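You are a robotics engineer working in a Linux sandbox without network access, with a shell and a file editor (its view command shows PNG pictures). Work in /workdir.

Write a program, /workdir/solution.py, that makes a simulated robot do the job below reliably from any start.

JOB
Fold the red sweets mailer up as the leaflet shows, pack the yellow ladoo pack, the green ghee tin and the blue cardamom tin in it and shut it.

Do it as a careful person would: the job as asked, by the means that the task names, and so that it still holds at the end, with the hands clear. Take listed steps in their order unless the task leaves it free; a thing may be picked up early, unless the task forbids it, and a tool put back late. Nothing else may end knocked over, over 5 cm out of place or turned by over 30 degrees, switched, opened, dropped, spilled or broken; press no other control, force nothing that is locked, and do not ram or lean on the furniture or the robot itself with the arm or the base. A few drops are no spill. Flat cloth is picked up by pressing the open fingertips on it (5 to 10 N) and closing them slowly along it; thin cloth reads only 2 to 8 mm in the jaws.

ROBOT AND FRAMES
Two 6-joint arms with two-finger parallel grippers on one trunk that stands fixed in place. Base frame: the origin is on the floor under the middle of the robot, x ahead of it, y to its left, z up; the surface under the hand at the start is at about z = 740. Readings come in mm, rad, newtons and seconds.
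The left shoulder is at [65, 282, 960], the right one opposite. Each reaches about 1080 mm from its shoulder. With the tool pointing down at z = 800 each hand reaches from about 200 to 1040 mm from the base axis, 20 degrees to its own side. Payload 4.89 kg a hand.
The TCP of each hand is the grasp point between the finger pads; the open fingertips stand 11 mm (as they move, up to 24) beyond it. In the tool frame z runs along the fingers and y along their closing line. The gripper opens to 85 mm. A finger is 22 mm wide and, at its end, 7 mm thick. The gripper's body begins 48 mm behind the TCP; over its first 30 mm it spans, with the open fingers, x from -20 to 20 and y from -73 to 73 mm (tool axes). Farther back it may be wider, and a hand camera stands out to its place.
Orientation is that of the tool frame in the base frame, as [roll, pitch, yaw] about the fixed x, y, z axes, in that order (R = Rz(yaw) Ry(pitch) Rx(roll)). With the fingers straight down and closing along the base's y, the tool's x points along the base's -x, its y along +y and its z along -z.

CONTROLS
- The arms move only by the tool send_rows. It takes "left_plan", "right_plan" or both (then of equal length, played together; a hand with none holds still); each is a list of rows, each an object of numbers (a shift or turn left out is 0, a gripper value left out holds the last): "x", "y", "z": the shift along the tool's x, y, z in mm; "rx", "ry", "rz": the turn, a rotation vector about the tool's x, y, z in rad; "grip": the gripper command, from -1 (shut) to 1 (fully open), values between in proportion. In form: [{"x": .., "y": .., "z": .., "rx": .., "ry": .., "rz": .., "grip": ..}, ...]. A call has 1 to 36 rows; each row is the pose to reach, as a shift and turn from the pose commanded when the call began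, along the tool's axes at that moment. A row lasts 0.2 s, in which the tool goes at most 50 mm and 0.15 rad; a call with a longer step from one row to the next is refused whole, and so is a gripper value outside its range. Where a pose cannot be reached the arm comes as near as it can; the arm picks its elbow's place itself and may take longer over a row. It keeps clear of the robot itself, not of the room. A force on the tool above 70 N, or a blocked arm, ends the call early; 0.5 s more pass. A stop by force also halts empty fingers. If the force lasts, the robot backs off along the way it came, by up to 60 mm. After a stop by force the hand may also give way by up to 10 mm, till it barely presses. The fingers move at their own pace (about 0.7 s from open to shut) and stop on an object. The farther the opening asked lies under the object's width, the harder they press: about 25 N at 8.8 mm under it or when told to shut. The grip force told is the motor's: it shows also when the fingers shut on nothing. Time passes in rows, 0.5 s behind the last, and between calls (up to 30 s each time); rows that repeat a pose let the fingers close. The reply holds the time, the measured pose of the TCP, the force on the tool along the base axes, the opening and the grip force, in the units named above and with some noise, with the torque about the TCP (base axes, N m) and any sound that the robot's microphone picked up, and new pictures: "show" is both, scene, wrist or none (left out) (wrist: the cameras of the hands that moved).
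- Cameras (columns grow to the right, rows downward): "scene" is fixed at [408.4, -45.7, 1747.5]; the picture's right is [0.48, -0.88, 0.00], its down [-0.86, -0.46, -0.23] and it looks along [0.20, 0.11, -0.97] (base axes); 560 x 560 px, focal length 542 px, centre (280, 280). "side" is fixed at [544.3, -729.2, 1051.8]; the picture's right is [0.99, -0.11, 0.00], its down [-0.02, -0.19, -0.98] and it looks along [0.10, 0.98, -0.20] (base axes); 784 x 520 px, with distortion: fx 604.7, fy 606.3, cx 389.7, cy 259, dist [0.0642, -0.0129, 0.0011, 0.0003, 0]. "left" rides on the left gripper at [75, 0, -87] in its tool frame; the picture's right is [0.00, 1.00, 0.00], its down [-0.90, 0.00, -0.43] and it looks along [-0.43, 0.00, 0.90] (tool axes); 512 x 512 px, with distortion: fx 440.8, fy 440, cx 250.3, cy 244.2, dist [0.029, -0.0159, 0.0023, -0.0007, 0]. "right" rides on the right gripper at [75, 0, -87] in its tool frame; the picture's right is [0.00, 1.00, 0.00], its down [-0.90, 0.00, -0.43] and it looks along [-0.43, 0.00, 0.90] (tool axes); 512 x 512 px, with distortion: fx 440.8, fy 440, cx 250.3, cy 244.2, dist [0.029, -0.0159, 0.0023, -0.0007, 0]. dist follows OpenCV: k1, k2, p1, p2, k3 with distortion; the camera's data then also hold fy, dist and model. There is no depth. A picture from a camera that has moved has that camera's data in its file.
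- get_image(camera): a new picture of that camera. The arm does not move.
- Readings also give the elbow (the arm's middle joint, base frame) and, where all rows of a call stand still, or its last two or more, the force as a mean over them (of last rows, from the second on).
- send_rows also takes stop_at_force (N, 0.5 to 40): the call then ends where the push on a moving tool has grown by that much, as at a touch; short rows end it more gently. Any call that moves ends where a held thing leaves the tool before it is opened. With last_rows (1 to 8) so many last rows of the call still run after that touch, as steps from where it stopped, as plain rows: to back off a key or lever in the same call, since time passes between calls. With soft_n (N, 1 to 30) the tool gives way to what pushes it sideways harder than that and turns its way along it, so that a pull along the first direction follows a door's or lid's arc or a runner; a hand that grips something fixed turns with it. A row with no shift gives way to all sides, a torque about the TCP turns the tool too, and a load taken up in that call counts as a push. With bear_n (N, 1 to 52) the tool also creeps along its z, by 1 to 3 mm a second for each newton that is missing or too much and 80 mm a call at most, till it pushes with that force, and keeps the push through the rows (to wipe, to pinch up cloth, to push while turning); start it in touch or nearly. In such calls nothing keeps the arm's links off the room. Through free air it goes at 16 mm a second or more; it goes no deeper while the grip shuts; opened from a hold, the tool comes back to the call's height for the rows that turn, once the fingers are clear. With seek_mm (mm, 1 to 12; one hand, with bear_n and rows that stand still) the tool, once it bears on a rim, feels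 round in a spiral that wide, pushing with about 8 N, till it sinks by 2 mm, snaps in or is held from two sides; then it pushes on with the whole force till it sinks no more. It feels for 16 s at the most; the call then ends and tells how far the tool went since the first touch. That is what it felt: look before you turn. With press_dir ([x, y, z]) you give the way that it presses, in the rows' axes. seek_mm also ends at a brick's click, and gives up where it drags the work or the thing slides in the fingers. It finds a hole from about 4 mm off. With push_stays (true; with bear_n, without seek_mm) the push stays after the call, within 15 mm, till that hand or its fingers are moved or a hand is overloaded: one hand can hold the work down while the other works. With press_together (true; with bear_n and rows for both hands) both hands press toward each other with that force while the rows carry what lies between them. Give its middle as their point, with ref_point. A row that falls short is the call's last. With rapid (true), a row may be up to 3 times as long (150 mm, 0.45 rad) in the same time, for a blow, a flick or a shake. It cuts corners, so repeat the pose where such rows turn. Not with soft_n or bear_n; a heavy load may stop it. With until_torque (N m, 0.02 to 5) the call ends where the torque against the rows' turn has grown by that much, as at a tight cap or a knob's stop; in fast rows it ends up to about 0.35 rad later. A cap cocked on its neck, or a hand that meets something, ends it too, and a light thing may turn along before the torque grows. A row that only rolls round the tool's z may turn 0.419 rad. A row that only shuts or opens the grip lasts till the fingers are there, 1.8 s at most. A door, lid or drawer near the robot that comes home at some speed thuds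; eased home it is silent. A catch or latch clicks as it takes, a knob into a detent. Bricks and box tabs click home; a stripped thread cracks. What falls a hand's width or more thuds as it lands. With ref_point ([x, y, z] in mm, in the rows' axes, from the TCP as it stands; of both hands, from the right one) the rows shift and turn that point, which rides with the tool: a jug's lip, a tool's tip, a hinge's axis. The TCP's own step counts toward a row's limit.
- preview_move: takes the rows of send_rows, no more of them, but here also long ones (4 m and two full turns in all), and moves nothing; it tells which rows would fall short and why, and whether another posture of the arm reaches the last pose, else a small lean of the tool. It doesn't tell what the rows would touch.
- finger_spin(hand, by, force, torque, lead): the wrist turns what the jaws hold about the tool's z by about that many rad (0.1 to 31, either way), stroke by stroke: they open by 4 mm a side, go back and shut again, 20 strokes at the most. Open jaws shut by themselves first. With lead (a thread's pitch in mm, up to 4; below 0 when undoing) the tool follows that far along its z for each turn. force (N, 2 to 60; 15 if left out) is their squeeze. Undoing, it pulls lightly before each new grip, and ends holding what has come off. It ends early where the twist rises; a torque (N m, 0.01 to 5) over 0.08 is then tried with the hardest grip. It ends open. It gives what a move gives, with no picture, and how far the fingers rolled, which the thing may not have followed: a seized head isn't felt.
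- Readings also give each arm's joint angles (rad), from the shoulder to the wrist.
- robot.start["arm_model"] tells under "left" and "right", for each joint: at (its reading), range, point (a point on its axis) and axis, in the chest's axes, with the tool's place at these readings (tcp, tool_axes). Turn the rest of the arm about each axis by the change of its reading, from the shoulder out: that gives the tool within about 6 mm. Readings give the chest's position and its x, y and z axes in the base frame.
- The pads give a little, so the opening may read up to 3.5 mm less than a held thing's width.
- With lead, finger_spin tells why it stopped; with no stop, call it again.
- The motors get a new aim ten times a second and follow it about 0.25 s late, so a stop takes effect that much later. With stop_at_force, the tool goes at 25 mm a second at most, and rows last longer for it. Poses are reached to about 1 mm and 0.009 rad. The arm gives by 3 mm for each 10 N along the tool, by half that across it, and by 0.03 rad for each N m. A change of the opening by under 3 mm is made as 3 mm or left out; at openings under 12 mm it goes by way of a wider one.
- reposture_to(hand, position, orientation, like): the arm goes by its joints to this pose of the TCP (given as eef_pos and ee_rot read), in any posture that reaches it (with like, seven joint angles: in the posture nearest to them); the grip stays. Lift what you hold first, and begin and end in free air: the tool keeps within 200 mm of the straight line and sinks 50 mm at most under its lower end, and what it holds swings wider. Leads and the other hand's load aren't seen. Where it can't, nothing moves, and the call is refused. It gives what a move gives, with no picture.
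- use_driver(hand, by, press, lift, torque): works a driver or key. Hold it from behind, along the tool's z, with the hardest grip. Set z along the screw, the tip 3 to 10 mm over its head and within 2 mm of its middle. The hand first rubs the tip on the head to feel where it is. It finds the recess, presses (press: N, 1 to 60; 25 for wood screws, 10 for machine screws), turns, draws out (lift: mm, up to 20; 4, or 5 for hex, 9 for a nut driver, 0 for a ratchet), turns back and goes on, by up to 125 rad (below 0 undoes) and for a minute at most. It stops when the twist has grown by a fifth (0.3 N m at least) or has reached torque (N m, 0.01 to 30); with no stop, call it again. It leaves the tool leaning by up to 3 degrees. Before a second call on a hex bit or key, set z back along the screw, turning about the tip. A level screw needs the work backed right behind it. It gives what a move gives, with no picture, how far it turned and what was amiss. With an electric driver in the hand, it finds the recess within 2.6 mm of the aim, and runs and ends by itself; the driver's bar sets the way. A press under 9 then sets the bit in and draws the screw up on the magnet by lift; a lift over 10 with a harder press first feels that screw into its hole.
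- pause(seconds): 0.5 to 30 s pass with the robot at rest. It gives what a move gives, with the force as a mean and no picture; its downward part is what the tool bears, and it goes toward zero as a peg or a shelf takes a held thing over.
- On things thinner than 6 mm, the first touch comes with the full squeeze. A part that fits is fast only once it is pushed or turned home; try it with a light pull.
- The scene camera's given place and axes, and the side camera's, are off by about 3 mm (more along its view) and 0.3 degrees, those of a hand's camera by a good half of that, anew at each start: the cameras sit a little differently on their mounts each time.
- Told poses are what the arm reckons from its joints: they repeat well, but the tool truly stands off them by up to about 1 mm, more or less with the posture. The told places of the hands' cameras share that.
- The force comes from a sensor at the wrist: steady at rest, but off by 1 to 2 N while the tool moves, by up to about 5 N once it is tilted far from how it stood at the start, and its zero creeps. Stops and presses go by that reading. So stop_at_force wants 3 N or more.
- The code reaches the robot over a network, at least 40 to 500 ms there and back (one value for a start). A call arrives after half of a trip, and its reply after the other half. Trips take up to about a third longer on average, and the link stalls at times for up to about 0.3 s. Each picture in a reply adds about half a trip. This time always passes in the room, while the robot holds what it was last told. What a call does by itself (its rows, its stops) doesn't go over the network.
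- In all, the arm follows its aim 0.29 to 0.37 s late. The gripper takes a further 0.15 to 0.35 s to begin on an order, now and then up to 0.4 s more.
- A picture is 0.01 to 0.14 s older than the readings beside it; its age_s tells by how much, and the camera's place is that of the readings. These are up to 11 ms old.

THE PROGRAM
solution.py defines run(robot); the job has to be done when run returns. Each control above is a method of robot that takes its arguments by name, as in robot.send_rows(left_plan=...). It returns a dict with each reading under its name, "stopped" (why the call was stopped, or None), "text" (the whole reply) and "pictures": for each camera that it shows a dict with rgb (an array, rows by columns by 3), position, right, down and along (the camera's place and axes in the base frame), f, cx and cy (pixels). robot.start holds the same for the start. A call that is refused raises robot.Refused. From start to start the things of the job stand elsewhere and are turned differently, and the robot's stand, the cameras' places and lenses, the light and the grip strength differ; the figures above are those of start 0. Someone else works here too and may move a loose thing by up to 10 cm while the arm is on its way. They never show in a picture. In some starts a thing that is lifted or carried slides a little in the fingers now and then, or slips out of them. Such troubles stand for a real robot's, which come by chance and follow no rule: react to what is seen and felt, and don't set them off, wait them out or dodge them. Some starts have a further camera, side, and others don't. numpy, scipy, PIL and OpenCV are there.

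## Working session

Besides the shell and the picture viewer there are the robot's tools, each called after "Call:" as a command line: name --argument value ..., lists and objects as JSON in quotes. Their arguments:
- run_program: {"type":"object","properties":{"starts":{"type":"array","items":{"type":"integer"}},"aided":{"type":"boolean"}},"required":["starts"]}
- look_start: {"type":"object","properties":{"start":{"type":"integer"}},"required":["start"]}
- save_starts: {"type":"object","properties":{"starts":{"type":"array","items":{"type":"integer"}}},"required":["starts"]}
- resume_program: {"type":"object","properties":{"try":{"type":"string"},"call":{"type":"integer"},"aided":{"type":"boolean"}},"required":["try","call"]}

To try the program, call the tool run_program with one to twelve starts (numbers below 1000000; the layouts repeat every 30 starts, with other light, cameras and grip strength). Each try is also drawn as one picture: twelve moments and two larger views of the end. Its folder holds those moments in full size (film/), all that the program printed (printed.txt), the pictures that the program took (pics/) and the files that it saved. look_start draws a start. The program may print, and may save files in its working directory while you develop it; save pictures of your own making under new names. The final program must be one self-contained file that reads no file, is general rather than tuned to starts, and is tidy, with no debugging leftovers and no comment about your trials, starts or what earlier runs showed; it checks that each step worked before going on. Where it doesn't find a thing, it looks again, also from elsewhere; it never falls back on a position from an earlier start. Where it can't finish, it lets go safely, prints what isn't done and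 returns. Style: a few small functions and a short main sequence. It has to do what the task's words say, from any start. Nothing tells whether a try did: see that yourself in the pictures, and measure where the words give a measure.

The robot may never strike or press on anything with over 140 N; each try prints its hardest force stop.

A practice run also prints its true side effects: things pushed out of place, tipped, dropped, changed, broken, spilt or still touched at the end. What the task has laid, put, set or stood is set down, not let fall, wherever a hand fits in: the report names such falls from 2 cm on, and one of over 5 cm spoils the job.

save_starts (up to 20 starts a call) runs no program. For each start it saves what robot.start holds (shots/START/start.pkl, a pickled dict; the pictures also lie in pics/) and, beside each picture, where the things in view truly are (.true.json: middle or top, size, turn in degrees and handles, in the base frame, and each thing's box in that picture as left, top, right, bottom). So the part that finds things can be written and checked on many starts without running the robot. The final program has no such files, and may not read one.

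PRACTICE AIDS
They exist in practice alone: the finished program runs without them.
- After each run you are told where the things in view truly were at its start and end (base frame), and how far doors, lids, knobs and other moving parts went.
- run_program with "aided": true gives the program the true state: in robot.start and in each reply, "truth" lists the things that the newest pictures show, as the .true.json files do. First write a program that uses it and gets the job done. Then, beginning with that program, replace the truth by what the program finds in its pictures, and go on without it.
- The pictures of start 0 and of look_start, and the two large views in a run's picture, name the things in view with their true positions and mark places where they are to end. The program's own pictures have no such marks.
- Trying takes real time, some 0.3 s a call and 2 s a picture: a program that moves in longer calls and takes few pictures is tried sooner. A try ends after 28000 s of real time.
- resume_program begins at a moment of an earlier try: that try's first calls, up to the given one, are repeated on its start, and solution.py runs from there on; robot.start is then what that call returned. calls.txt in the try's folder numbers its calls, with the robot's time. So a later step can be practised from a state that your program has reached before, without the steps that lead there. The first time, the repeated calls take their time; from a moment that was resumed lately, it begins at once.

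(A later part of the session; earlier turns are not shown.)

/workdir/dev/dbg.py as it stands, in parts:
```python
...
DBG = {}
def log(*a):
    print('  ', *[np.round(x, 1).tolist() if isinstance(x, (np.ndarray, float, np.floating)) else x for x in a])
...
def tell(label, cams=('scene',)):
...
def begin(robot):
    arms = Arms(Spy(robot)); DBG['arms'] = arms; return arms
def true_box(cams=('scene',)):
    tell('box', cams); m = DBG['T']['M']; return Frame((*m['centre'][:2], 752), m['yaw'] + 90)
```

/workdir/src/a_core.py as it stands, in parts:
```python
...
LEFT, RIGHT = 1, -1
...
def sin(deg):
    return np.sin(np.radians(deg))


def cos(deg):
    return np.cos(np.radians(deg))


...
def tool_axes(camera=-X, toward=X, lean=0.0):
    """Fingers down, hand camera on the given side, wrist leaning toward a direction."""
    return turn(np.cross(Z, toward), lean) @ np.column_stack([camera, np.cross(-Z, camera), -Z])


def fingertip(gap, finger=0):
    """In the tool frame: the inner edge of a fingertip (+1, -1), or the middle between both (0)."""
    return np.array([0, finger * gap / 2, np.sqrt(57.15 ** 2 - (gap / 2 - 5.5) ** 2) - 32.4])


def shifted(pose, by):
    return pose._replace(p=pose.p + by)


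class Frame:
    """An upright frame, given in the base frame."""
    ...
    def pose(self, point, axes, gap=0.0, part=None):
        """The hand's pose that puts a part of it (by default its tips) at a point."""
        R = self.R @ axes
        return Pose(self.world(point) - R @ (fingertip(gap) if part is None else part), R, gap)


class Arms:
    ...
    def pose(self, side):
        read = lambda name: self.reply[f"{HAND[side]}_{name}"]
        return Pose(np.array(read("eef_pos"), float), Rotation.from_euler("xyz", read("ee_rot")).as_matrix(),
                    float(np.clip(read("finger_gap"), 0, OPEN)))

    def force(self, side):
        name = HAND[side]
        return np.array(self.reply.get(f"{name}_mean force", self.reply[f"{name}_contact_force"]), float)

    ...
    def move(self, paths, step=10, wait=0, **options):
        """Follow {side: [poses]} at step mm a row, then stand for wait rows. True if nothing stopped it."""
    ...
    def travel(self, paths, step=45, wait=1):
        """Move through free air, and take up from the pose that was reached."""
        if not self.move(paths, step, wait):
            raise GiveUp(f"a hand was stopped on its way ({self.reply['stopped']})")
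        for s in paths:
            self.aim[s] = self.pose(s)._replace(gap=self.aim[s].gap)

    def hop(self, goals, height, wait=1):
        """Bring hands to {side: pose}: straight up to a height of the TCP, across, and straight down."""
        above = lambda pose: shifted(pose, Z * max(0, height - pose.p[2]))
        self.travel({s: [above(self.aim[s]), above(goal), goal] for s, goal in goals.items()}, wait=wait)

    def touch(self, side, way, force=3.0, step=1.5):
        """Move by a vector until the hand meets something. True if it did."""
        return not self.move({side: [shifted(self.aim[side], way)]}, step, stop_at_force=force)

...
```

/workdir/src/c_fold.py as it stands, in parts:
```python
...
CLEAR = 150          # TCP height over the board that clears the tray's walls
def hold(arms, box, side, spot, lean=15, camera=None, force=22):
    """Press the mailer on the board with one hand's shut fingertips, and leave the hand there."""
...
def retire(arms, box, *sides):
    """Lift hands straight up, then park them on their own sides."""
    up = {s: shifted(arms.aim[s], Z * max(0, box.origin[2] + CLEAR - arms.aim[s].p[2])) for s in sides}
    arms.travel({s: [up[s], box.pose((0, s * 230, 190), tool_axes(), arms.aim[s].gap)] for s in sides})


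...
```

```bash
cd /workdir; cat dev/dbg.py dev/m1.py mk.sh dev/dry.py dev/arm.py
```

```text
# ---- debug
import os
DBG = {}
def log(*a):
    print('  ', *[np.round(x, 1).tolist() if isinstance(x, (np.ndarray, float, np.floating)) else x for x in a])
def truth(r):
    return {t['name'].replace('red sweets mailer', 'M').strip(): t for t in r.get('truth', [])}
class Spy:
    def __init__(s, robot): s.r = robot; s.n = 0; s.start = robot.start; s.Refused = getattr(robot, 'Refused', Exception)
    def __getattr__(s, name):
        f = getattr(s.r, name)
        def g(**k):
            r = f(**k); s.n += 1
            extra = [l for l in r.get('text', '').split('\n') if l and not l.startswith(('t:', 'left_', 'right_', 'chest', 'left joints', 'right joints', 'truth'))]
            if extra and name != 'get_image' and not (len(extra) == 1 and 'as much as was asked' in extra[0]): print(f'   msg[{s.n}]:', ' | '.join(extra)[:260])
            return r
        return g
def tell(label, cams=('scene',)):
    arms = DBG['arms']
    if DBG.get('quiet'): return print(f'[{arms.robot.n}] {label}')
    T = {}
    for c in cams: T.update(truth(arms.robot.get_image(camera=c)))
    DBG['T'] = T
    ang = ' '.join(f"{''.join(w[0] for w in n.split()[1:]) if n != 'M lid' else 'lid'}={t['now']:.0f}" for n, t in sorted(T.items()) if 'now' in t and abs(t['now']) > 1.5)
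    m = T.get('M', {})
    hs = ' '.join(f"{HAND[h][0].upper()}{np.round(arms.force(h), 0).astype(int).tolist()}" for h in HAND).replace(', ', ',')
    print(f"[{arms.robot.n}] {label}: M{[int(v) for v in m.get('centre', [])]} y{m.get('yaw')} t{m.get('tilt')} {ang} | {hs}".replace(', ', ','))
def begin(robot):
    arms = Arms(Spy(robot)); DBG['arms'] = arms; return arms
def true_box(cams=('scene',)):
    tell('box', cams); m = DBG['T']['M']; return Frame((*m['centre'][:2], 752), m['yaw'] + 90)


def run(robot):
    arms = begin(robot); box = DBG.get('box') or true_box()
    retire(arms, box, LEFT, RIGHT)
    hold(arms, box, LEFT, (30, 12), 35, -X)
    loosen(arms, box, FRONT, 30); tell('rest')
    raise_flap(arms, box, FRONT, 11, 136, lean=20, depth=9); tell('rest')
    retire(arms, box, LEFT, RIGHT)
    hold(arms, box, RIGHT, (-10, -10), 30, -X)
    loosen(arms, box, BACK, 32); tell('rest')
    hold(arms, box, RIGHT, (-15, -190), 10, -X)
    raise_flap(arms, box, BACK, 10, 140, lean=25); tell('rest')
    retire(arms, box, LEFT, RIGHT)
    hold(arms, box, RIGHT, (-5, -45))
    for end in (-1, 1):
        fold_ear(arms, box, LEFT, end); tell('rest')
    retire(arms, box, LEFT, RIGHT)
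    hold(arms, box, LEFT, (-5, 45))
    for end in (-1, 1):
        fold_ear(arms, box, RIGHT, end); tell('rest')
    loosen(arms, box, SIDE[RIGHT], 35); tell('rest')
    raise_flap(arms, box, SIDE[RIGHT], 12, 97); tell('rest')
    roll_wall(arms, box, RIGHT)
    retire(arms, box, LEFT, RIGHT); tell('end')
#!/bin/bash
cat src/*.py dev/dbg.py "$@" > solution.py; python3 -m py_compile solution.py; date
"""dry run: python3 -m dev.dry x y  (box origin)"""
import sys, pickle, numpy as np, traceback
from scipy.spatial.transform import Rotation as Rot
from dev.arm import *
import solution as S
class Fake:
    Refused=Exception
    def __init__(s):
        s.start=pickle.load(open('shots/0/start.pkl','rb'))
        s.P={h:(np.array(s.start[h+'_eef_pos']),Rot.from_euler('xyz',s.start[h+'_ee_rot']).as_matrix()) for h in ('left','right')}
        s.q={h:home(h) for h in s.P}; s.g={h:85. for h in s.P}; s.t=0; s.worst={}
    def reply(s,stopped=None):
        r={'stopped':stopped,'text':'','pictures':{}}
        for h,(p,R) in s.P.items():
            r[h+'_eef_pos']=p.tolist(); r[h+'_ee_rot']=Rot.from_matrix(R).as_euler('xyz').tolist(); r[h+'_finger_gap']=s.g[h]; r[h+'_contact_force']=[0,0,0]; r[h+'_grasp_force']=0; r[h+'_torque']=[0,0,0]
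        return r
    def get_image(s,camera): return s.reply()
    def send_rows(s,left_plan=None,right_plan=None,**k):
        pl={h:p for h,p in (('left',left_plan),('right',right_plan)) if p}; P0=dict(s.P); n=len(next(iter(pl.values())))
        who=[f for f in traceback.extract_stack() if f.filename.endswith('solution.py')]
        who=[f for f in who if f.name not in('move','travel','hop','touch','bear','g')]
        key='>'.join(f'{f.name}' for f in who[1:])+':%d'%who[0].lineno
        if 'stop_at_force' in k: n=max(1,n//2)
        for i in range(n):
            for h,p in pl.items():
                r=p[i]; p0,R0=P0[h]
                new=(p0+R0@[r['x'],r['y'],r['z']],R0@Rot.from_rotvec([r['rx'],r['ry'],r['rz']]).as_matrix())
                assert np.linalg.norm(new[0]-s.P[h][0])<50.01 and Rot.from_matrix(new[1]@s.P[h][1].T).magnitude()<0.1501
                s.P[h]=new; s.g[h]=(r['grip']+1)*42.5
                q,e=ik(h,*new,s.q[h])
                if e<0.3: s.q[h]=q
                s.note(key,'reach'+h[0],-e*300,'')
            sp={h:spheres(h,s.q[h],s.g[h]) for h in s.P}
            c=clearance(sp['left'],sp['right']); s.note(key,'arms',c[0],c[1]+'/'+c[2])
            for h in pl:
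                c=selfclear(sp[h]); s.note(key,'self'+h[0],c[0],c[1]+'/'+c[2])
                pts=[x for x in sp[h] if x[0] not in('base','shoulder','upper')]
                d=min((np.hypot(max(0,x[1][0]-205),max(0,x[1][2]-800))-x[2],x[0]) for x in pts); s.note(key,'plate'+h[0],d[0],d[1])
                d=min((np.hypot(x[1][0]-60,x[1][1])-x[2]-20,x[0]) for x in pts); s.note(key,'pole'+h[0],d[0],d[1])
        s.t+=0.2*n+0.8
        return s.reply('force' if 'stop_at_force' in k else None)
    def note(s,key,kind,v,what):
        w=s.worst.setdefault(key,{})
        if kind not in w or v<w[kind][0]: w[kind]=(v,what)
def dry(x,y,fn=None):
    f=Fake(); S.DBG.update(quiet=True,box=S.Frame((x,y,752),0)); S.log=lambda *a:None; S.tell=lambda *a,**k:None
    (fn or S.run)(f)
    print('box',x,y,'time %.0f'%f.t)
    for k,w in f.worst.items():
        bad={a:(round(v[0]),v[1]) for a,v in w.items() if v[0]<(-1 if a.startswith('reach') else 25)}
        if bad: print('  ',k,bad)
if __name__=='__main__':
    a=list(map(float,sys.argv[1:]))
    for i in range(0,len(a),2): dry(a[i],a[i+1])
import pickle, numpy as np
from scipy.spatial.transform import Rotation as Rot
M = pickle.load(open('/workdir/shots/0/start.pkl','rb'))['arm_model']
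J = [0,1,3,4,5,6]
def fk(h,q):
    m=M[h]; R=np.eye(3); t=np.zeros(3); pts=[]; axs=[]
    for k,j in enumerate(J):
        p=np.array(m['point'][j]); a=np.array(m['axis'][j]); a/=np.linalg.norm(a)
        pts.append(R@p+t+[0,0,960]); axs.append(R@a)
        Q=Rot.from_rotvec(a*(q[k]-m['at'][j])).as_matrix()
        t=t+R@(p-Q@p); R=R@Q
    return R@np.array(m['tcp'])+t+[0,0,960], R@np.array(m['tool_axes']).T, np.array(pts), np.array(axs)
def home(h): return np.array([M[h]['at'][j] for j in J])
def ik(h,p,R,q=None):
    q=home(h) if q is None else q.copy(); lim=np.array([M[h]['range'][j] for j in J])
    for i in range(200):
        p0,R0,pts,axs=fk(h,q)
        e=np.r_[(p-p0)/300,Rot.from_matrix(R@R0.T).as_rotvec()]
        if np.linalg.norm(e)<1e-4: break
        Jm=np.array([np.r_[np.cross(a,p0-c)/300,a] for c,a in zip(pts,axs)]).T
        d=np.linalg.solve(Jm.T@Jm+1e-3*np.eye(6),Jm.T@e); d*=min(1,0.2/np.abs(d).max())
        q=np.clip(q+d,lim[:,0],lim[:,1])
    return q,np.linalg.norm(e)
def spheres(h,q,gap=0):
    p,R,c,a=fk(h,q); s=1 if h=='left' else -1; lat=a[1]*s; out=[]
    def cap(n,A,B,r):
        for t in np.linspace(0,1,max(2,int(np.linalg.norm(B-A)/20))): out.append((n,A+(B-A)*t,r))
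    cap('base',c[0]-[0,0,160],c[0],65); cap('shoulder',c[0],c[1],60)
    cap('upper',c[1],c[2]-lat*130,56); cap('elbow',c[2]-lat*130,c[2],58); cap('fore',c[2],c[3],42)
    cap('w1',c[3],c[4],42); W=c[5]+(c[5]-p)/np.linalg.norm(c[5]-p)*100
    cap('w2',c[4]+(c[4]-W)*0.15,W,42); cap('w3',W+(W-c[5])*0.15,p-R[:,2]*110,42)
    cap('cam',p+R@[45,0,-120],p+R@[84,0,-100],20); cap('box',p+R@[-42,0,-110],p+R@[-42,0,-95],20)
    for y in (1,-1):
        w=55 if gap>40 else 45
        cap('link',p+R@[0,y*w,-70],p+R@[0,y*(55 if gap>40 else 12),-25],20); cap('tip',p+R@[0,y*(gap/2+3),-20],p+R@[0,y*(gap/2+3),5 if gap>40 else 14],11)
    return out
def clearance(A,B):
    a=np.array([s[1] for s in A]);b=np.array([s[1] for s in B])
    d=np.linalg.norm(a[:,None]-b[None],axis=2)-np.array([s[2] for s in A])[:,None]-np.array([s[2] for s in B])[None]
    i,j=np.unravel_index(d.argmin(),d.shape); return round(float(d[i,j])),A[i][0],B[j][0]
def selfclear(S):
    return clearance([s for s in S if s[0] in('base','shoulder','upper')],[s for s in S if s[0] in('w1','w2','w3','cam','box','link','tip')])
```

View /workdir/start0/pics/000_scene.png

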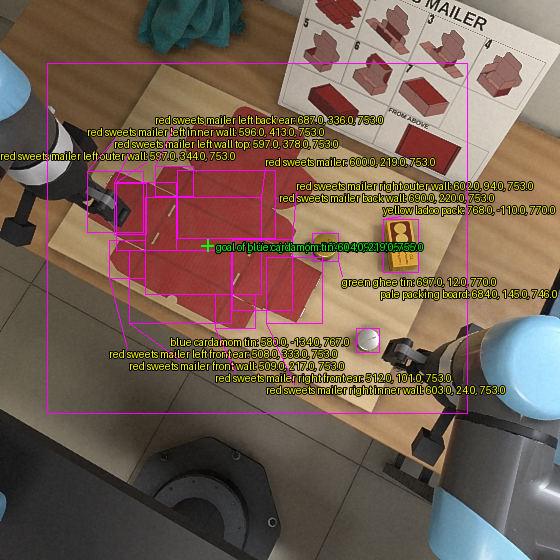

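View /workdir/start0/pics/000_side.png

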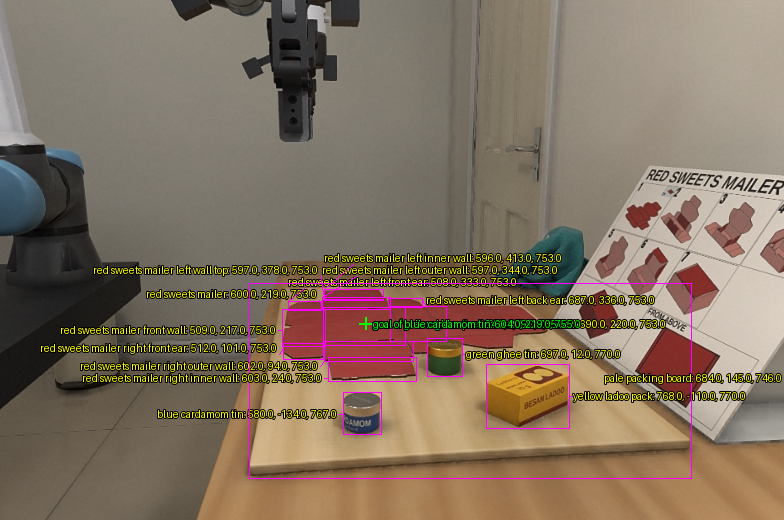

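```bash
cd /workdir; python3 - <<'E'
import json,glob
for s in range(30):
    T={}
    for f in glob.glob(f'shots/{s}/pics/*.true.json'):
        d=json.load(open(f))
        d=d if isinstance(d,list) else d.get('things',d)
        for t in d: T[t['name']]=t
    m=T.get('red sweets mailer'); b=[t for n,t in T.items() if 'board' in n]
    print(s, m and (m['centre'][:2],m['yaw']), b and (b[0]['centre'][:2]), [(n[:6],[int(v) for v in t['centre']]) for n,t in T.items() if any(k in n for k in('ladoo','ghee','cardamom'))])
E
tail -30 runs/012_start0/printed.txt
```

```text
0 ([600.0, 219.0], -89.0) [684.0, 145.0] [('yellow', [768, -110, 770]), ('green ', [697, 12, 770]), ('blue c', [580, -134, 767])]
1 ([537.0, 248.0], -150.0) [545.0, 159.0] [('yellow', [626, -101, 770]), ('green ', [472, -160, 770]), ('blue c', [402, 13, 767])]
2 ([530.0, 260.0], -82.0) [] [('yellow', [688, -162, 770]), ('green ', [545, -219, 770]), ('blue c', [419, -77, 767])]
3 ([445.0, 250.0], -107.0) [524.0, 150.0] [('yellow', [559, -184, 770]), ('green ', [590, -48, 770]), ('blue c', [351, -177, 767])]
4 ([449.0, 128.0], -91.0) [] [('yellow', [557, -266, 770]), ('green ', [398, -222, 770]), ('blue c', [441, -142, 767])]
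5 ([439.0, 138.0], -90.0) [522.0, 64.0] [('yellow', [607, -160, 770]), ('green ', [496, -148, 770]), ('blue c', [432, -302, 759])]
6 ([481.0, 203.0], -79.0) [578.0, 116.0] [('yellow', [660, -119, 770]), ('green ', [457, -211, 770]), ('blue c', [439, -107, 767])]
7 ([522.0, 244.0], -73.0) [581.0, 198.0] [('yellow', [443, -63, 770]), ('green ', [442, -161, 764]), ('blue c', [705, -26, 767])]
8 ([441.0, 75.0], -90.0) [524.0, 0.0] [('yellow', [386, -351, 768]), ('green ', [553, -235, 770]), ('blue c', [539, -327, 767])]
9 ([549.0, 118.0], -90.0) [632.0, 43.0] [('yellow', [602, -255, 770]), ('green ', [470, -268, 770]), ('blue c', [515, -158, 767])]
10 ([550.0, 220.0], -129.0) [580.0, 73.0] [('yellow', [688, -159, 770]), ('green ', [567, -224, 770]), ('blue c', [575, -147, 767])]
11 ([552.0, 186.0], -91.0) [634.0, 110.0] [('yellow', [718, -103, 770]), ('green ', [605, -98, 770]), ('blue c', [699, -244, 762])]
12 ([441.0, 225.0], -90.0) [524.0, 150.0] [('yellow', [513, -209, 767]), ('green ', [542, -9, 770]), ('blue c', [381, -73, 767])]
13 ([502.0, 209.0], -81.0) [] [('yellow', [421, -193, 770]), ('green ', [664, -198, 770]), ('blue c', [666, -93, 767])]
14 ([620.0, 177.0], 23.0) [624.0, 100.0] [('yellow', [698, -202, 770]), ('green ', [500, -234, 770]), ('blue c', [505, -78, 767])]
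15 ([532.0, 87.0], 177.0) [524.0, 0.0] [('yellow', [560, -316, 770]), ('green ', [401, -297, 770]), ('blue c', [400, -220, 767])]
16 ([521.0, 274.0], -112.0) [] [('yellow', [494, -62, 770]), ('green ', [684, -180, 770]), ('blue c', [439, -196, 767])]
17 ([461.0, 222.0], -105.0) [524.0, 150.0] [('yellow', [599, -122, 770]), ('green ', [567, -208, 764]), ('blue c', [457, -137, 767])]
18 ([449.0, 163.0], -91.0) [] [('yellow', [630, -81, 770]), ('green ', [538, -57, 770]), ('blue c', [363, -45, 767])]
19 ([510.0, 146.0], -90.0) [] [('yellow', [628, -160, 770]), ('green ', [697, -54, 770]), ('blue c', [515, -114, 767])]
20 ([499.0, 224.0], -91.0) [581.0, 148.0] [('yellow', [641, -5, 770]), ('green ', [498, -206, 765]), ('blue c', [410, -166, 767])]
21 ([660.0, 258.0], -35.0) [674.0, 128.0] [('yellow', [737, -28, 770]), ('green ', [544, -75, 770]), ('blue c', [590, 17, 767])]
22 ([449.0, 145.0], -91.0) [530.0, 69.0] [('yellow', [626, -216, 770]), ('green ', [352, -204, 770]), ('blue c', [539, -232, 767])]
23 ([601.0, 151.0], -90.0) [684.0, 77.0] [('yellow', [666, -247, 770]), ('green ', [812, -226, 770]), ('blue c', [791, -152, 767])]
24 ([503.0, 211.0], -89.0) [] [('yellow', [667, -141, 770]), ('green ', [466, -192, 770]), ('blue c', [479, -88, 767])]
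25 ([425.0, 196.0], -90.0) [534.0, 163.0] [('yellow', [633, -75, 770]), ('green ', [513, -193, 764]), ('blue c', [391, -162, 767])]
26 ([491.0, 125.0], -90.0) [574.0, 50.0] [('yellow', [602, -189, 770]), ('green ', [598, -312, 763]), ('blue c', [491, -218, 767])]
27 ([557.0, 218.0], -90.0) [] [('yellow', [545, -213, 766]), ('green ', [660, -1, 770]), ('blue c', [741, 8, 767])]
28 ([498.0, 226.0], -90.0) [581.0, 150.0] [('yellow', [691, -29, 770]), ('green ', [523, -39, 770]), ('blue c', [572, -209, 759])]
29 ([542.0, 188.0], -60.0) [] [('yellow', [669, -228, 770]), ('green ', [415, -300, 770]), ('blue c', [530, -127, 767])]
back 0.3 9 1.5 X -119.3 z0 -0.1 [-121.9   26.4   -0.2] [4.4, 7.2, 7.4, 8.2] -> [-120.1   26.5   10.9] [-6.8 -1.9 -2.4]
back 1 9 1.5 X -107.6 z0 0.6 [-110.2   26.5    2.1] [0.8, 3.4, 3.5, 4.8, 3.6, 3.6, 3.2, 3.4] -> [-106.1   26.7   10.4] [-0.6 -1.  -0.1]
back 0.3 9 4 X -110.8 z0 -0.3 [-111.9   25.6    2.2] [2.1, 3.0, 4.0, 5.3, 5.1, 5.8, 6.0, 6.2] -> [-108.2   25.7   10.2] [-0.3 -0.6 -0.4]
back 0.3 6 1.5 X -118.9 z0 -0.1 [-120.9   26.1   -0.4] [-0.6, 2.8, 5.2] -> [-120.1   26.2   10.3] [-5.8 -0.9 -2.1]
inner 0.3 9 1.5 X -117.1 z0 0.3 [-119.4   26.5    0.4] [0.6, 1.4, 6.3, 8.4] -> [-118.2   26.4   10.3] [-10.2  -0.5  -0.9]
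inner 0.3 6 1.5 X -118.4 z0 0.4 [-119.5   25.7    0.2] [0.1, 1.2, 6.1] -> [-118.    25.8   12.2] [-4.4 -0.4 -2.7]
inner 0.3 9 4 X -116.8 z0 0.4 [-119.    26.1    0.3] [0.5, 0.9, 5.4, 9.4] -> [-118.    26.    11.5] [-8.2  0.8 -2.2]
side 0.3 9 1.5 X -117.1 z0 -0.2 [-120.    25.7   -0.4] [0.7, 0.9, 6.3, 9.2] -> [-119.1   25.6   10.4] [-8.8  1.2 -1.6]
side 0.3 9 4 X -116.8 z0 -0.4 [-120.1   26.3   -0.2] [0.6, 1.5, 7.1, 7.2, 9.5] -> [-118.8   26.4   10.3] [-9.7 -0.8 -1.4]
side 1 9 1.5 X -116.9 z0 0.4 [-119.8   26.2    0.4] [0.3, 0.2, 5.6, 8.9] -> [-118.7   26.    10.5] [-7.8 -2.2 -2.2]
side 0.3 6 1.5 X -118.6 z0 -0.1 [-1.196e+02  2.580e+01 -1.000e-01] [0.7, 1.1, 6.7] -> [-116.7   25.8   12.2] [-2.7 -0.4 -1.1]
side 0.3 13 1.5 X -115.0 z0 -0.3 [-119.7   26.1   -0.7] [0.2, -0.5, 5.0, 11.5, 11.6, 13.5] -> [-118.3   26.     9. ] [-12.3   0.9  -0.7]
sidein 0.3 9 1.5 X -116.6 z0 -0.3 [-119.5   25.7   -0.6] [0.4, 1.5, 4.9, 8.4] -> [-118.6   25.8    9.6] [-10.1  -0.7  -1.1]
side 0.3 9 1.5 X -116.9 z0 -0.2 [-119.2   26.2   -0.5] [0.1, 0.3, 5.8, 8.6] -> [-112.7   26.1   27.5] [-11.4  -1.    0.8]
[127] 30: M[603, 219, 753] y-89.0 t0 fw=26 | L[476.2, 243.0, 804.2] F[-11.4, -1.0, 0.8] g0
[129] 40: M[604, 219, 753] y-89.0 t0 fw=8 | L[494.0, 243.3, 806.3] F[-0.5, -0.4, 0.4] g0
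[131] 60: M[604, 219, 753] y-89.0 t0 fw=8 | L[509.6, 243.6, 811.1] F[-0.4, -0.1, 0.3] g0
[133] rel: M[604, 219, 753] y-89.0 t0 fw=8 | L[454.4, 242.5, 788.0] F[0.1, -0.0, 0.2] g0
[135] 90: M[616, 219, 753] y-90.0 t0 fw=75 | L[527.9, 243.6, 821.2] F[-4.0, -1.0, 1.2] g0
[137] rel: M[616, 219, 753] y-90.0 t0 fw=36 | L[454.6, 242.6, 806.2] F[-0.1, 0.2, 1.0] g0
[139] 120: M[615, 219, 753] y-90.0 t0 fw=111 | L[563.5, 244.0, 826.7] F[-3.6, -0.9, 1.7] g0
[141] rel: M[615, 219, 753] y-90.0 t0 fw=57 | L[464.9, 242.6, 821.4] F[0.1, -0.2, 0.5] g0
[143] 150: M[615, 219, 753] y-90.0 t0 fw=139 lfe=-8 rfe=-8 | L[579.6, 244.2, 809.1] F[-4.1, 0.0, 8.2] g0
[145] rel: M[615, 219, 753] y-90.0 t0 fw=72 lfe=-1 rfe=-1 | L[464.1, 242.3, 830.8] F[0.3, -0.3, 0.8] g0
[146] wait: M[615, 219, 753] y-90.0 t0 fw=72 lfe=-1 rfe=-1 | L[464.1, 242.3, 830.8] F[0.3, -0.3, 0.8] g0
[148] 180: M[615, 219, 753] y-90.0 t0 fw=161 lfe=-77 rfe=-77 | L[588.0, 244.4, 793.1] F[-11.8, 0.5, 30.4] g0
[150] rel: M[615, 219, 753] y-90.0 t0 fw=84 lfe=-37 rfe=-37 | L[464.6, 242.5, 841.5] F[0.2, -0.2, 0.5] g0
[151] wait: M[614, 219, 753] y-90.0 t0 fw=84 lfe=-37 rfe=-37 | L[464.6, 242.5, 841.5] F[0.2, -0.2, 0.5] g0
```

```bash
cd /workdir; cat > dev/m2.py <<'E'


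def chain_end(phi):
    a = np.cumsum([0.63 * phi, 0.46 * phi, 0.12 * phi]); L = np.array([63, 114.6, 54.9])
    return np.array([59 + L @ cos(a), 0, L @ sin(a)]), a[-1]

def run(robot):
    arms = begin(robot); box = DBG.get('box') or true_box()
    retire(arms, box, LEFT, RIGHT)
    hold(arms, box, RIGHT, (0, -5), 35, -X)
    side = LEFT; inward = -box.R @ X
    at = lambda p, lean: box.pose(p + 20 * Y, tool_axes(-X, X, lean), 0.0, fingertip(0) + 11 * X)
    arms.hop({side: at(np.array([296.5, 0, 6]), 5)}, box.origin[2] + CLEAR, wait=2)
    arms.touch(side, -11 * Z, step=1.2)
    arms.move({side: [shifted(arms.aim[side], 0.5 * Z + 2 * inward)]}, wait=2)
    idle = arms.force(side)
    push = lambda: (idle - arms.force(side)) @ inward
    for _ in range(8):
        arms.move({side: [shifted(arms.aim[side], inward * 0.9)]}, wait=2)
        log(push())
        if push() > 3: break
    tell('gripped')
    off = arms.aim[side].p - at(chain_end(0)[0], 5).p
    log(off)
    last = 0
    for phi, lean, under in ((6, 5, 0), (12, 6, 0), (20, 8, 0), (30, 12, 1), (40, 18, 3), (50, 25, 8), (60, 32, 14), (72, 40, 18)):
        e, d = chain_end(phi)
        arms.move({side: [shifted(at(e - under * np.array([cos(d), 0, sin(d)]), lean), off)]}, step=6, wait=2)
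        tell(f'{phi}')
    for x, z, lean in ((112, 165, 46), (105, 120, 48), (92, 80, 48), (75, 55, 46), (59, 54, 40), (40, 51, 30), (21, 40, 15)):
        arms.move({side: [at(np.array([x, 0, z]), lean)]}, step=15, wait=2)
        tell(f'{x},{z}')
    arms.move({side: [at(np.array([59, 0, 54]), 40), at(np.array([140, 0, 54]), 48)]}, step=25, wait=2)
    tell('rest')
E
./mk.sh dev/m2.py; python3 -m dev.dry 600 219 571 275 411 280 411 130
```

```text
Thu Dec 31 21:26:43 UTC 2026
box 600.0 219.0 time 61
   :321 {'reachl': (-9, '')}
   :324 {'reachl': (-2, ''), 'arms': (17, 'link/box')}
   :326 {'reachl': (-700, ''), 'arms': (23, 'link/box')}
box 571.0 275.0 time 61
   :324 {'arms': (17, 'link/box')}
   :326 {'arms': (23, 'link/box')}
box 411.0 280.0 time 61
   :324 {'arms': (17, 'link/box')}
   :326 {'arms': (23, 'link/box')}
box 411.0 130.0 time 60
   :324 {'arms': (17, 'link/box')}
   :326 {'arms': (23, 'link/box')}
```

```bash
cd /workdir; sed -i 's/np.array(\[140, 0, 54\]), 48/np.array([115, 0, 54]), 42/; s/(40, 18, 3), (50, 25, 8), (60, 32, 14), (72, 40, 18)/(40, 16, 3), (50, 20, 8), (60, 26, 14), (72, 34, 18)/; s/(112, 165, 46)/(112, 165, 42)/' dev/m2.py; ./mk.sh dev/m2.py; python3 -m dev.dry 600 219
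```

```text
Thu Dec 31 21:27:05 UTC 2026
box 600.0 219.0 time 61
   :324 {'arms': (17, 'link/box')}
   :326 {'arms': (23, 'link/box')}
```

Call:
run_program --starts '[0]' --aided true

```text
start 0: the program ran to its end; ended at 58 s after 44 calls; force stops 0; side effects: mailer is still touched; picture: runs/013_start0/film.png
truly, at the start (base frame, mm): red sweets mailer middle [600.0, 219.0, 753.0], turned -89.0 degrees; yellow ladoo pack middle [768.0, -110.0, 770.0], turned 34.0 degrees; red sweets mailer inside top [604.0, 219.0, 755.0], turned -89.0 degrees; green ghee tin middle [697.0, 12.0, 770.0], turned 160.0 degrees; blue cardamom tin middle [580.0, -134.0, 767.0], turned -45.0 degrees; red sweets mailer left front ear middle [508.0, 333.0, 753.0], turned to -0.0 degrees (shut 90.0, open 0.0); red sweets mailer front wall middle [509.0, 217.0, 753.0], turned to 0.0 degrees (shut 90.0, open 0.0); red sweets mailer left outer wall middle [597.0, 344.0, 753.0], turned to 0.0 degrees (shut 90.0, open 0.0); red sweets mailer left wall top middle [597.0, 378.0, 753.0], turned to -0.0 degrees (shut 90.0, open 0.0); red sweets mailer left inner wall middle [596.0, 413.0, 753.0], turned to -0.0 degrees (shut 90.0, open 0.0); red sweets mailer left back ear middle [687.0, 336.0, 753.0], turned to 0.0 degrees (shut 90.0, open 0.0); red sweets mailer back wall middle [690.0, 220.0, 753.0], turned to -0.0 degrees (shut 90.0, open 0.0); red sweets mailer right front ear middle [512.0, 101.0, 753.0], turned to -0.0 degrees (shut 90.0, open 0.0); red sweets mailer right outer wall middle [602.0, 94.0, 753.0], turned to 0.0 degrees (shut 90.0, open 0.0); pale packing board middle [684.0, 145.0, 746.0], turned -89.0 degrees; red sweets mailer right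 inner wall middle [603.0, 24.0, 753.0], turned to -0.0 degrees (shut 90.0, open 0.0)
truly, at the end (base frame, mm): red sweets mailer middle [600.0, 219.0, 753.0], turned -89.0 degrees; yellow ladoo pack middle [768.0, -110.0, 770.0], turned 34.0 degrees; red sweets mailer inside top [604.0, 219.0, 755.0], turned -89.0 degrees; green ghee tin middle [697.0, 12.0, 770.0], turned 160.0 degrees; blue cardamom tin middle [580.0, -134.0, 767.0], turned -45.0 degrees; red sweets mailer lid middle [779.0, 222.0, 757.0], turned to 3.2 degrees (shut 90.0, open 0.0); red sweets mailer back wall middle [691.0, 221.0, 753.0], turned to -0.0 degrees (shut 90.0, open 0.0); red sweets mailer front wall middle [510.0, 217.0, 754.0], turned to 0.0 degrees (shut 90.0, open 0.0); pale packing board middle [684.0, 145.0, 746.0], turned -89.0 degrees; red sweets mailer right outer wall middle [602.0, 94.0, 753.0], turned to 0.0 degrees (shut 90.0, open 0.0); red sweets mailer left lid wing middle [778.0, 328.0, 757.0], turned to 0.3 degrees (shut 90.0, open 0.0); red sweets mailer left back ear middle [687.0, 337.0, 754.0], turned to 0.0 degrees (shut 90.0, open 0.0); red sweets mailer right back ear middle [691.0, 104.0, 754.0], turned to 0.0 degrees (shut 90.0, open 0.0); red sweets mailer right front ear middle [513.0, 101.0, 754.0], turned to 0.0 degrees (shut 90.0, open 0.0); red sweets mailer tuck flap middle [864.0, 224.0, 761.0], turned to 0.3 degrees (shut 90.0, open 0.0); red sweets mailer right wall top middle [603.0, 59.0, 754.0], turned to -0.0 degrees (shut 90.0, open 0.0)
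truly, parts that move: red sweets mailer left front ear turns from 90 (shut) to 0 (open) degrees: -0 at the start, -0 to -0 on the way, 0 at the end; red sweets mailer front wall turns from 90 (shut) to 0 (open) degrees: 0 at the start, 0 to 0 on the way, 0 at the end; red sweets mailer left outer wall turns from 90 (shut) to 0 (open) degrees: 0 at the start, 0 to 0 on the way, 0 at the end; red sweets mailer left wall top turns from 90 (shut) to 0 (open) degrees: -0 at the start, -0 to -0 on the way, -0 at the end; red sweets mailer left inner wall turns from 90 (shut) to 0 (open) degrees: -0 at the start, -0 to -0 on the way, -0 at the end; red sweets mailer left back ear turns from 90 (shut) to 0 (open) degrees: 0 at the start, 0 to 0 on the way, 0 at the end; red sweets mailer back wall turns from 90 (shut) to 0 (open) degrees: -0 at the start, -0 to 13.8 on the way, -0 at the end; red sweets mailer right front ear turns from 90 (shut) to 0 (open) degrees: -0 at the start, -0 to -0 on the way, 0 at the end
[1] box: M[600,219,753] y-89.0 t0  | L[0,0,0] R[0,0,0]
   -0.2
   1.2
   5.1
[12] gripped: M[600,219,753] y-89.0 t0  | L[5,-1,0] R[-4,-2,22]
   [-0.3, -0.4, 0.1]
[14] 6: M[600,219,753] y-89.0 t0 bw=3 lid=4 | L[5,-1,0] R[-4,-2,22]
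[16] 12: M[600,219,753] y-89.0 t0 bw=6 lid=7 tf=2 | L[4,-1,0] R[-4,-2,22]
[18] 20: M[600,219,753] y-89.0 t0 bw=10 lid=11 tf=4 | L[4,-1,1] R[-4,-2,22]
[20] 30: M[600,219,753] y-89.0 t0 bw=14 lid=19 tf=6 | L[3,0,1] R[-4,-2,22]
[22] 40: M[600,219,753] y-89.0 t0  | L[0,-1,1] R[-3,-2,22]
[24] 50: M[600,219,753] y-89.0 t0  | L[0,-1,1] R[-3,-2,22]
[26] 60: M[600,219,753] y-89.0 t0  | L[0,-1,0] R[-3,-2,22]
[28] 72: M[600,219,753] y-89.0 t0  | L[0,-1,1] R[-3,-2,22]
[30] 112,165: M[600,219,753] y-89.0 t0  | L[-1,0,2] R[-3,-2,22]
[32] 105,120: M[600,219,753] y-89.0 t0 lid=3 | L[-1,-1,3] R[-3,-2,22]
[34] 92,80: M[600,219,753] y-89.0 t0 lid=3 | L[-2,-1,2] R[-3,-2,21]
[36] 75,55: M[600,219,753] y-89.0 t0 lid=3 | L[-1,-1,1] R[-3,-2,21]
[38] 59,54: M[600,219,753] y-89.0 t0 lid=3 | L[0,-1,1] R[-3,-2,21]
[40] 40,51: M[600,219,753] y-89.0 t0 lid=3 | L[0,-1,1] R[-3,-2,21]
[42] 21,40: M[600,219,753] y-89.0 t0 lid=3 | L[0,-1,1] R[-3,-2,21]
[44] rest: M[600,219,753] y-89.0 t0 lid=3 | L[-1,-1,3] R[-3,-2,22]
```

```bash
cd /workdir
tail -5 runs/013_start0/calls.txt; sed -n 18,22p runs/013_start0/calls.txt | cut -c1-200
cat > dev/m2.py <<'E'


def chain_end(phi):
    a = np.cumsum([0.63 * phi, 0.46 * phi, 0.12 * phi]); L = np.array([63, 114.6, 54.9])
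    return np.array([59 + L @ cos(a), 0, L @ sin(a)]), a[-1]

def run(robot):
    arms = begin(robot); box = Frame((600, 219, 752), 1)
    side = LEFT; inward = -box.R @ X
    at = lambda p, lean: box.pose(p + 20 * Y, tool_axes(-X, X, lean), 0.0, fingertip(0) + 11 * X)
    arms.travel({side: [shifted(arms.aim[side], -25 * inward), at(np.array([300, 0, 60]), 8), at(np.array([298, 0, 1.5]), 12)]})
    tell('down')
    arms.move({side: [at(np.array([288, 0, 1.5]), 12)]}, step=3, wait=2)
    tell('in')
    for phi, lean, under in ((12, 12, 0), (22, 12, 1), (30, 14, 2), (40, 16, 4), (50, 20, 8), (60, 26, 14), (72, 34, 18)):
        e, d = chain_end(phi)
        arms.move({side: [at(e - under * np.array([cos(d), 0, sin(d)]) - 7 * np.array([sin(lean), 0, cos(lean)]) - 1.0 * X, lean)]}, step=9, wait=2)
        tell(f'{phi}')
    for x, z, lean in ((112, 165, 42), (105, 120, 48), (92, 80, 48), (75, 55, 46), (59, 54, 40), (40, 51, 30), (21, 40, 15)):
        arms.move({side: [at(np.array([x, 0, z]), lean)]}, step=15, wait=2)
        tell(f'{x},{z}')
    arms.move({side: [at(np.array([59, 0, 54]), 40), at(np.array([115, 0, 54]), 42)]}, step=25, wait=2)
    tell('rest')
E
./mk.sh dev/m2.py
```

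```text
40 53.0 s get_image
41 54.6 s send_rows
42 54.7 s get_image
43 57.3 s send_rows
44 57.4 s get_image
18 27.7 s get_image
19 30.4 s send_rows
20 30.4 s get_image
21 33.0 s send_rows
22 33.1 s get_image
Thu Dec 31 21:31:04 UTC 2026
```

Call:
resume_program --try "013_start0" --call 20 --aided true

```text
start 0: the program ran to its end; ended at 66 s after 34 calls; force stops 0; side effects: mailer is still touched; mailer flap is still touched; picture: runs/014_start0/film.png
truly, at the start (base frame, mm): red sweets mailer middle [600.0, 219.0, 753.0], turned -89.0 degrees; yellow ladoo pack middle [768.0, -110.0, 770.0], turned 34.0 degrees; red sweets mailer inside top [604.0, 219.0, 755.0], turned -89.0 degrees; green ghee tin middle [697.0, 12.0, 770.0], turned 160.0 degrees; blue cardamom tin middle [580.0, -134.0, 767.0], turned -45.0 degrees; red sweets mailer left front ear middle [508.0, 333.0, 753.0], turned to -0.0 degrees (shut 90.0, open 0.0); red sweets mailer front wall middle [509.0, 217.0, 753.0], turned to 0.0 degrees (shut 90.0, open 0.0); red sweets mailer left outer wall middle [597.0, 344.0, 753.0], turned to 0.0 degrees (shut 90.0, open 0.0); red sweets mailer left wall top middle [597.0, 378.0, 753.0], turned to -0.0 degrees (shut 90.0, open 0.0); red sweets mailer left inner wall middle [596.0, 413.0, 753.0], turned to -0.0 degrees (shut 90.0, open 0.0); red sweets mailer left back ear middle [687.0, 336.0, 753.0], turned to 0.0 degrees (shut 90.0, open 0.0); red sweets mailer back wall middle [690.0, 220.0, 753.0], turned to -0.0 degrees (shut 90.0, open 0.0); red sweets mailer right front ear middle [512.0, 101.0, 753.0], turned to -0.0 degrees (shut 90.0, open 0.0); red sweets mailer right outer wall middle [602.0, 94.0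, 753.0], turned to 0.0 degrees (shut 90.0, open 0.0); pale packing board middle [684.0, 145.0, 746.0], turned -89.0 degrees; red sweets mailer right inner wall middle [603.0, 24.0, 753.0], turned to -0.0 degrees (shut 90.0, open 0.0)
truly, at the end (base frame, mm): red sweets mailer middle [584.0, 210.0, 753.0], turned -72.0 degrees; yellow ladoo pack middle [768.0, -110.0, 770.0], turned 34.0 degrees; red sweets mailer inside top [587.0, 211.0, 755.0], turned -72.0 degrees; green ghee tin middle [724.0, 19.0, 770.0], turned 150.0 degrees; blue cardamom tin middle [580.0, -134.0, 767.0], turned -45.0 degrees; red sweets mailer lid middle [655.0, 233.0, 793.0], turned to 138.7 degrees (shut 90.0, open 0.0); red sweets mailer tuck flap middle [631.0, 225.0, 845.0], turned to -102.7 degrees (shut 90.0, open 0.0); red sweets mailer back wall middle [670.0, 238.0, 756.0], turned to 5.2 degrees (shut 90.0, open 0.0); pale packing board middle [684.0, 145.0, 746.0], turned -89.0 degrees; red sweets mailer front wall middle [498.0, 182.0, 754.0], turned to 0.1 degrees (shut 90.0, open 0.0); red sweets mailer right outer wall middle [622.0, 91.0, 754.0], turned to 0.4 degrees (shut 90.0, open 0.0); red sweets mailer right lid wing middle [689.0, 133.0, 796.0], turned to -9.1 degrees (shut 90.0, open 0.0); red sweets mailer right back ear middle [704.0, 127.0, 756.0], turned to 0.2 degrees (shut 90.0, open 0.0); red sweets mailer left lid wing middle [624.0, 333.0, 796.0], turned to -9.0 degrees (shut 90.0, open 0.0); red sweets mailer left outer wall middle [545.0, 328.0, 754.0], turned to 0.1 degrees (shut 90.0, open 0.0); red sweets mailer right front ear middle [535.0, 72.0, 754.0], turned to 0.1 degrees (shut 90.0, open 0.0)
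truly, parts that move: red sweets mailer left front ear turns from 90 (shut) to 0 (open) degrees: -0 at the start, -0 to -0 on the way, 0 at the end; red sweets mailer front wall turns from 90 (shut) to 0 (open) degrees: 0 at the start, 0 to 0.1 on the way, 0.1 at the end; red sweets mailer left outer wall turns from 90 (shut) to 0 (open) degrees: 0 at the start, 0 to 0.1 on the way, 0.1 at the end; red sweets mailer left wall top turns from 90 (shut) to 0 (open) degrees: -0 at the start, -0 to -0 on the way, -0 at the end; red sweets mailer left inner wall turns from 90 (shut) to 0 (open) degrees: -0 at the start, -0 to -0 on the way, -0 at the end; red sweets mailer left back ear turns from 90 (shut) to 0 (open) degrees: 0 at the start, 0 to 0.3 on the way, 0.3 at the end; red sweets mailer back wall turns from 90 (shut) to 0 (open) degrees: -0 at the start, -0 to 25.5 on the way, 5.2 at the end; red sweets mailer right front ear turns from 90 (shut) to 0 (open) degrees: -0 at the start, -0 to 0.1 on the way, 0.1 at the end
[2] down: M[600,219,753] y-89.0 t0 lid=3 | L[-1,-1,1] R[-3,-2,22]
[4] in: M[600,219,753] y-89.0 t0 lid=4 | L[8,-1,0] R[-4,-2,22]
[6] 12: M[600,219,753] y-89.0 t0 bw=4 lid=11 | L[4,0,0] R[-4,-2,22]
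[8] 22: M[600,219,753] y-89.0 t0 bw=9 lid=17 tf=4 | L[3,0,1] R[-4,-2,22]
[10] 30: M[600,219,753] y-89.0 t0 bw=13 lid=22 tf=5 | L[3,0,1] R[-3,-2,22]
[12] 40: M[600,219,753] y-89.0 t0 bw=16 lid=31 tf=5 | L[1,0,1] R[-3,-2,22]
[14] 50: M[600,219,753] y-89.0 t0 bw=19 lid=40 tf=5 | L[1,-1,0] R[-3,-2,22]
[16] 60: M[600,219,753] y-89.0 t0 bw=21 lid=51 tf=5 | L[1,-1,1] R[-3,-2,22]
[18] 72: M[600,219,753] y-89.0 t0 bw=26 lid=60 tf=5 | L[0,-1,1] R[-3,-2,22]
[20] 112,165: M[600,219,753] y-89.0 t0 bw=22 lid=69 tf=4 | L[0,-1,2] R[-3,-2,22]
[22] 105,120: M[600,219,753] y-89.0 t0 bw=13 lid=85 | L[0,-1,4] R[-3,-2,22]
[24] 92,80: M[600,219,753] y-89.0 t0 bw=13 lid=100 | L[0,-1,3] R[-3,-2,22]
[26] 75,55: M[598,218,753] y-87.0 t0 bw=2 lid=122 tf=-25 | L[15,0,11] R[-9,-5,23]
[28] 59,54: M[592,216,753] y-83.0 t0 lid=127 tf=-34 | L[21,3,9] R[-17,-7,23]
[30] 40,51: M[585,211,753] y-75.0 t0 lid=134 tf=-62 | L[23,6,9] R[-22,-10,22]
[32] 21,40: M[584,210,753] y-72.0 t0 bw=10 llw=-8 lid=140 rlw=-8 tf=-96 | L[27,2,20] R[-24,-10,21]
[34] rest: M[584,210,753] y-72.0 t0 bw=5 llw=-9 lid=139 rlw=-9 tf=-103 | L[-2,-1,2] R[-8,-4,22]
```

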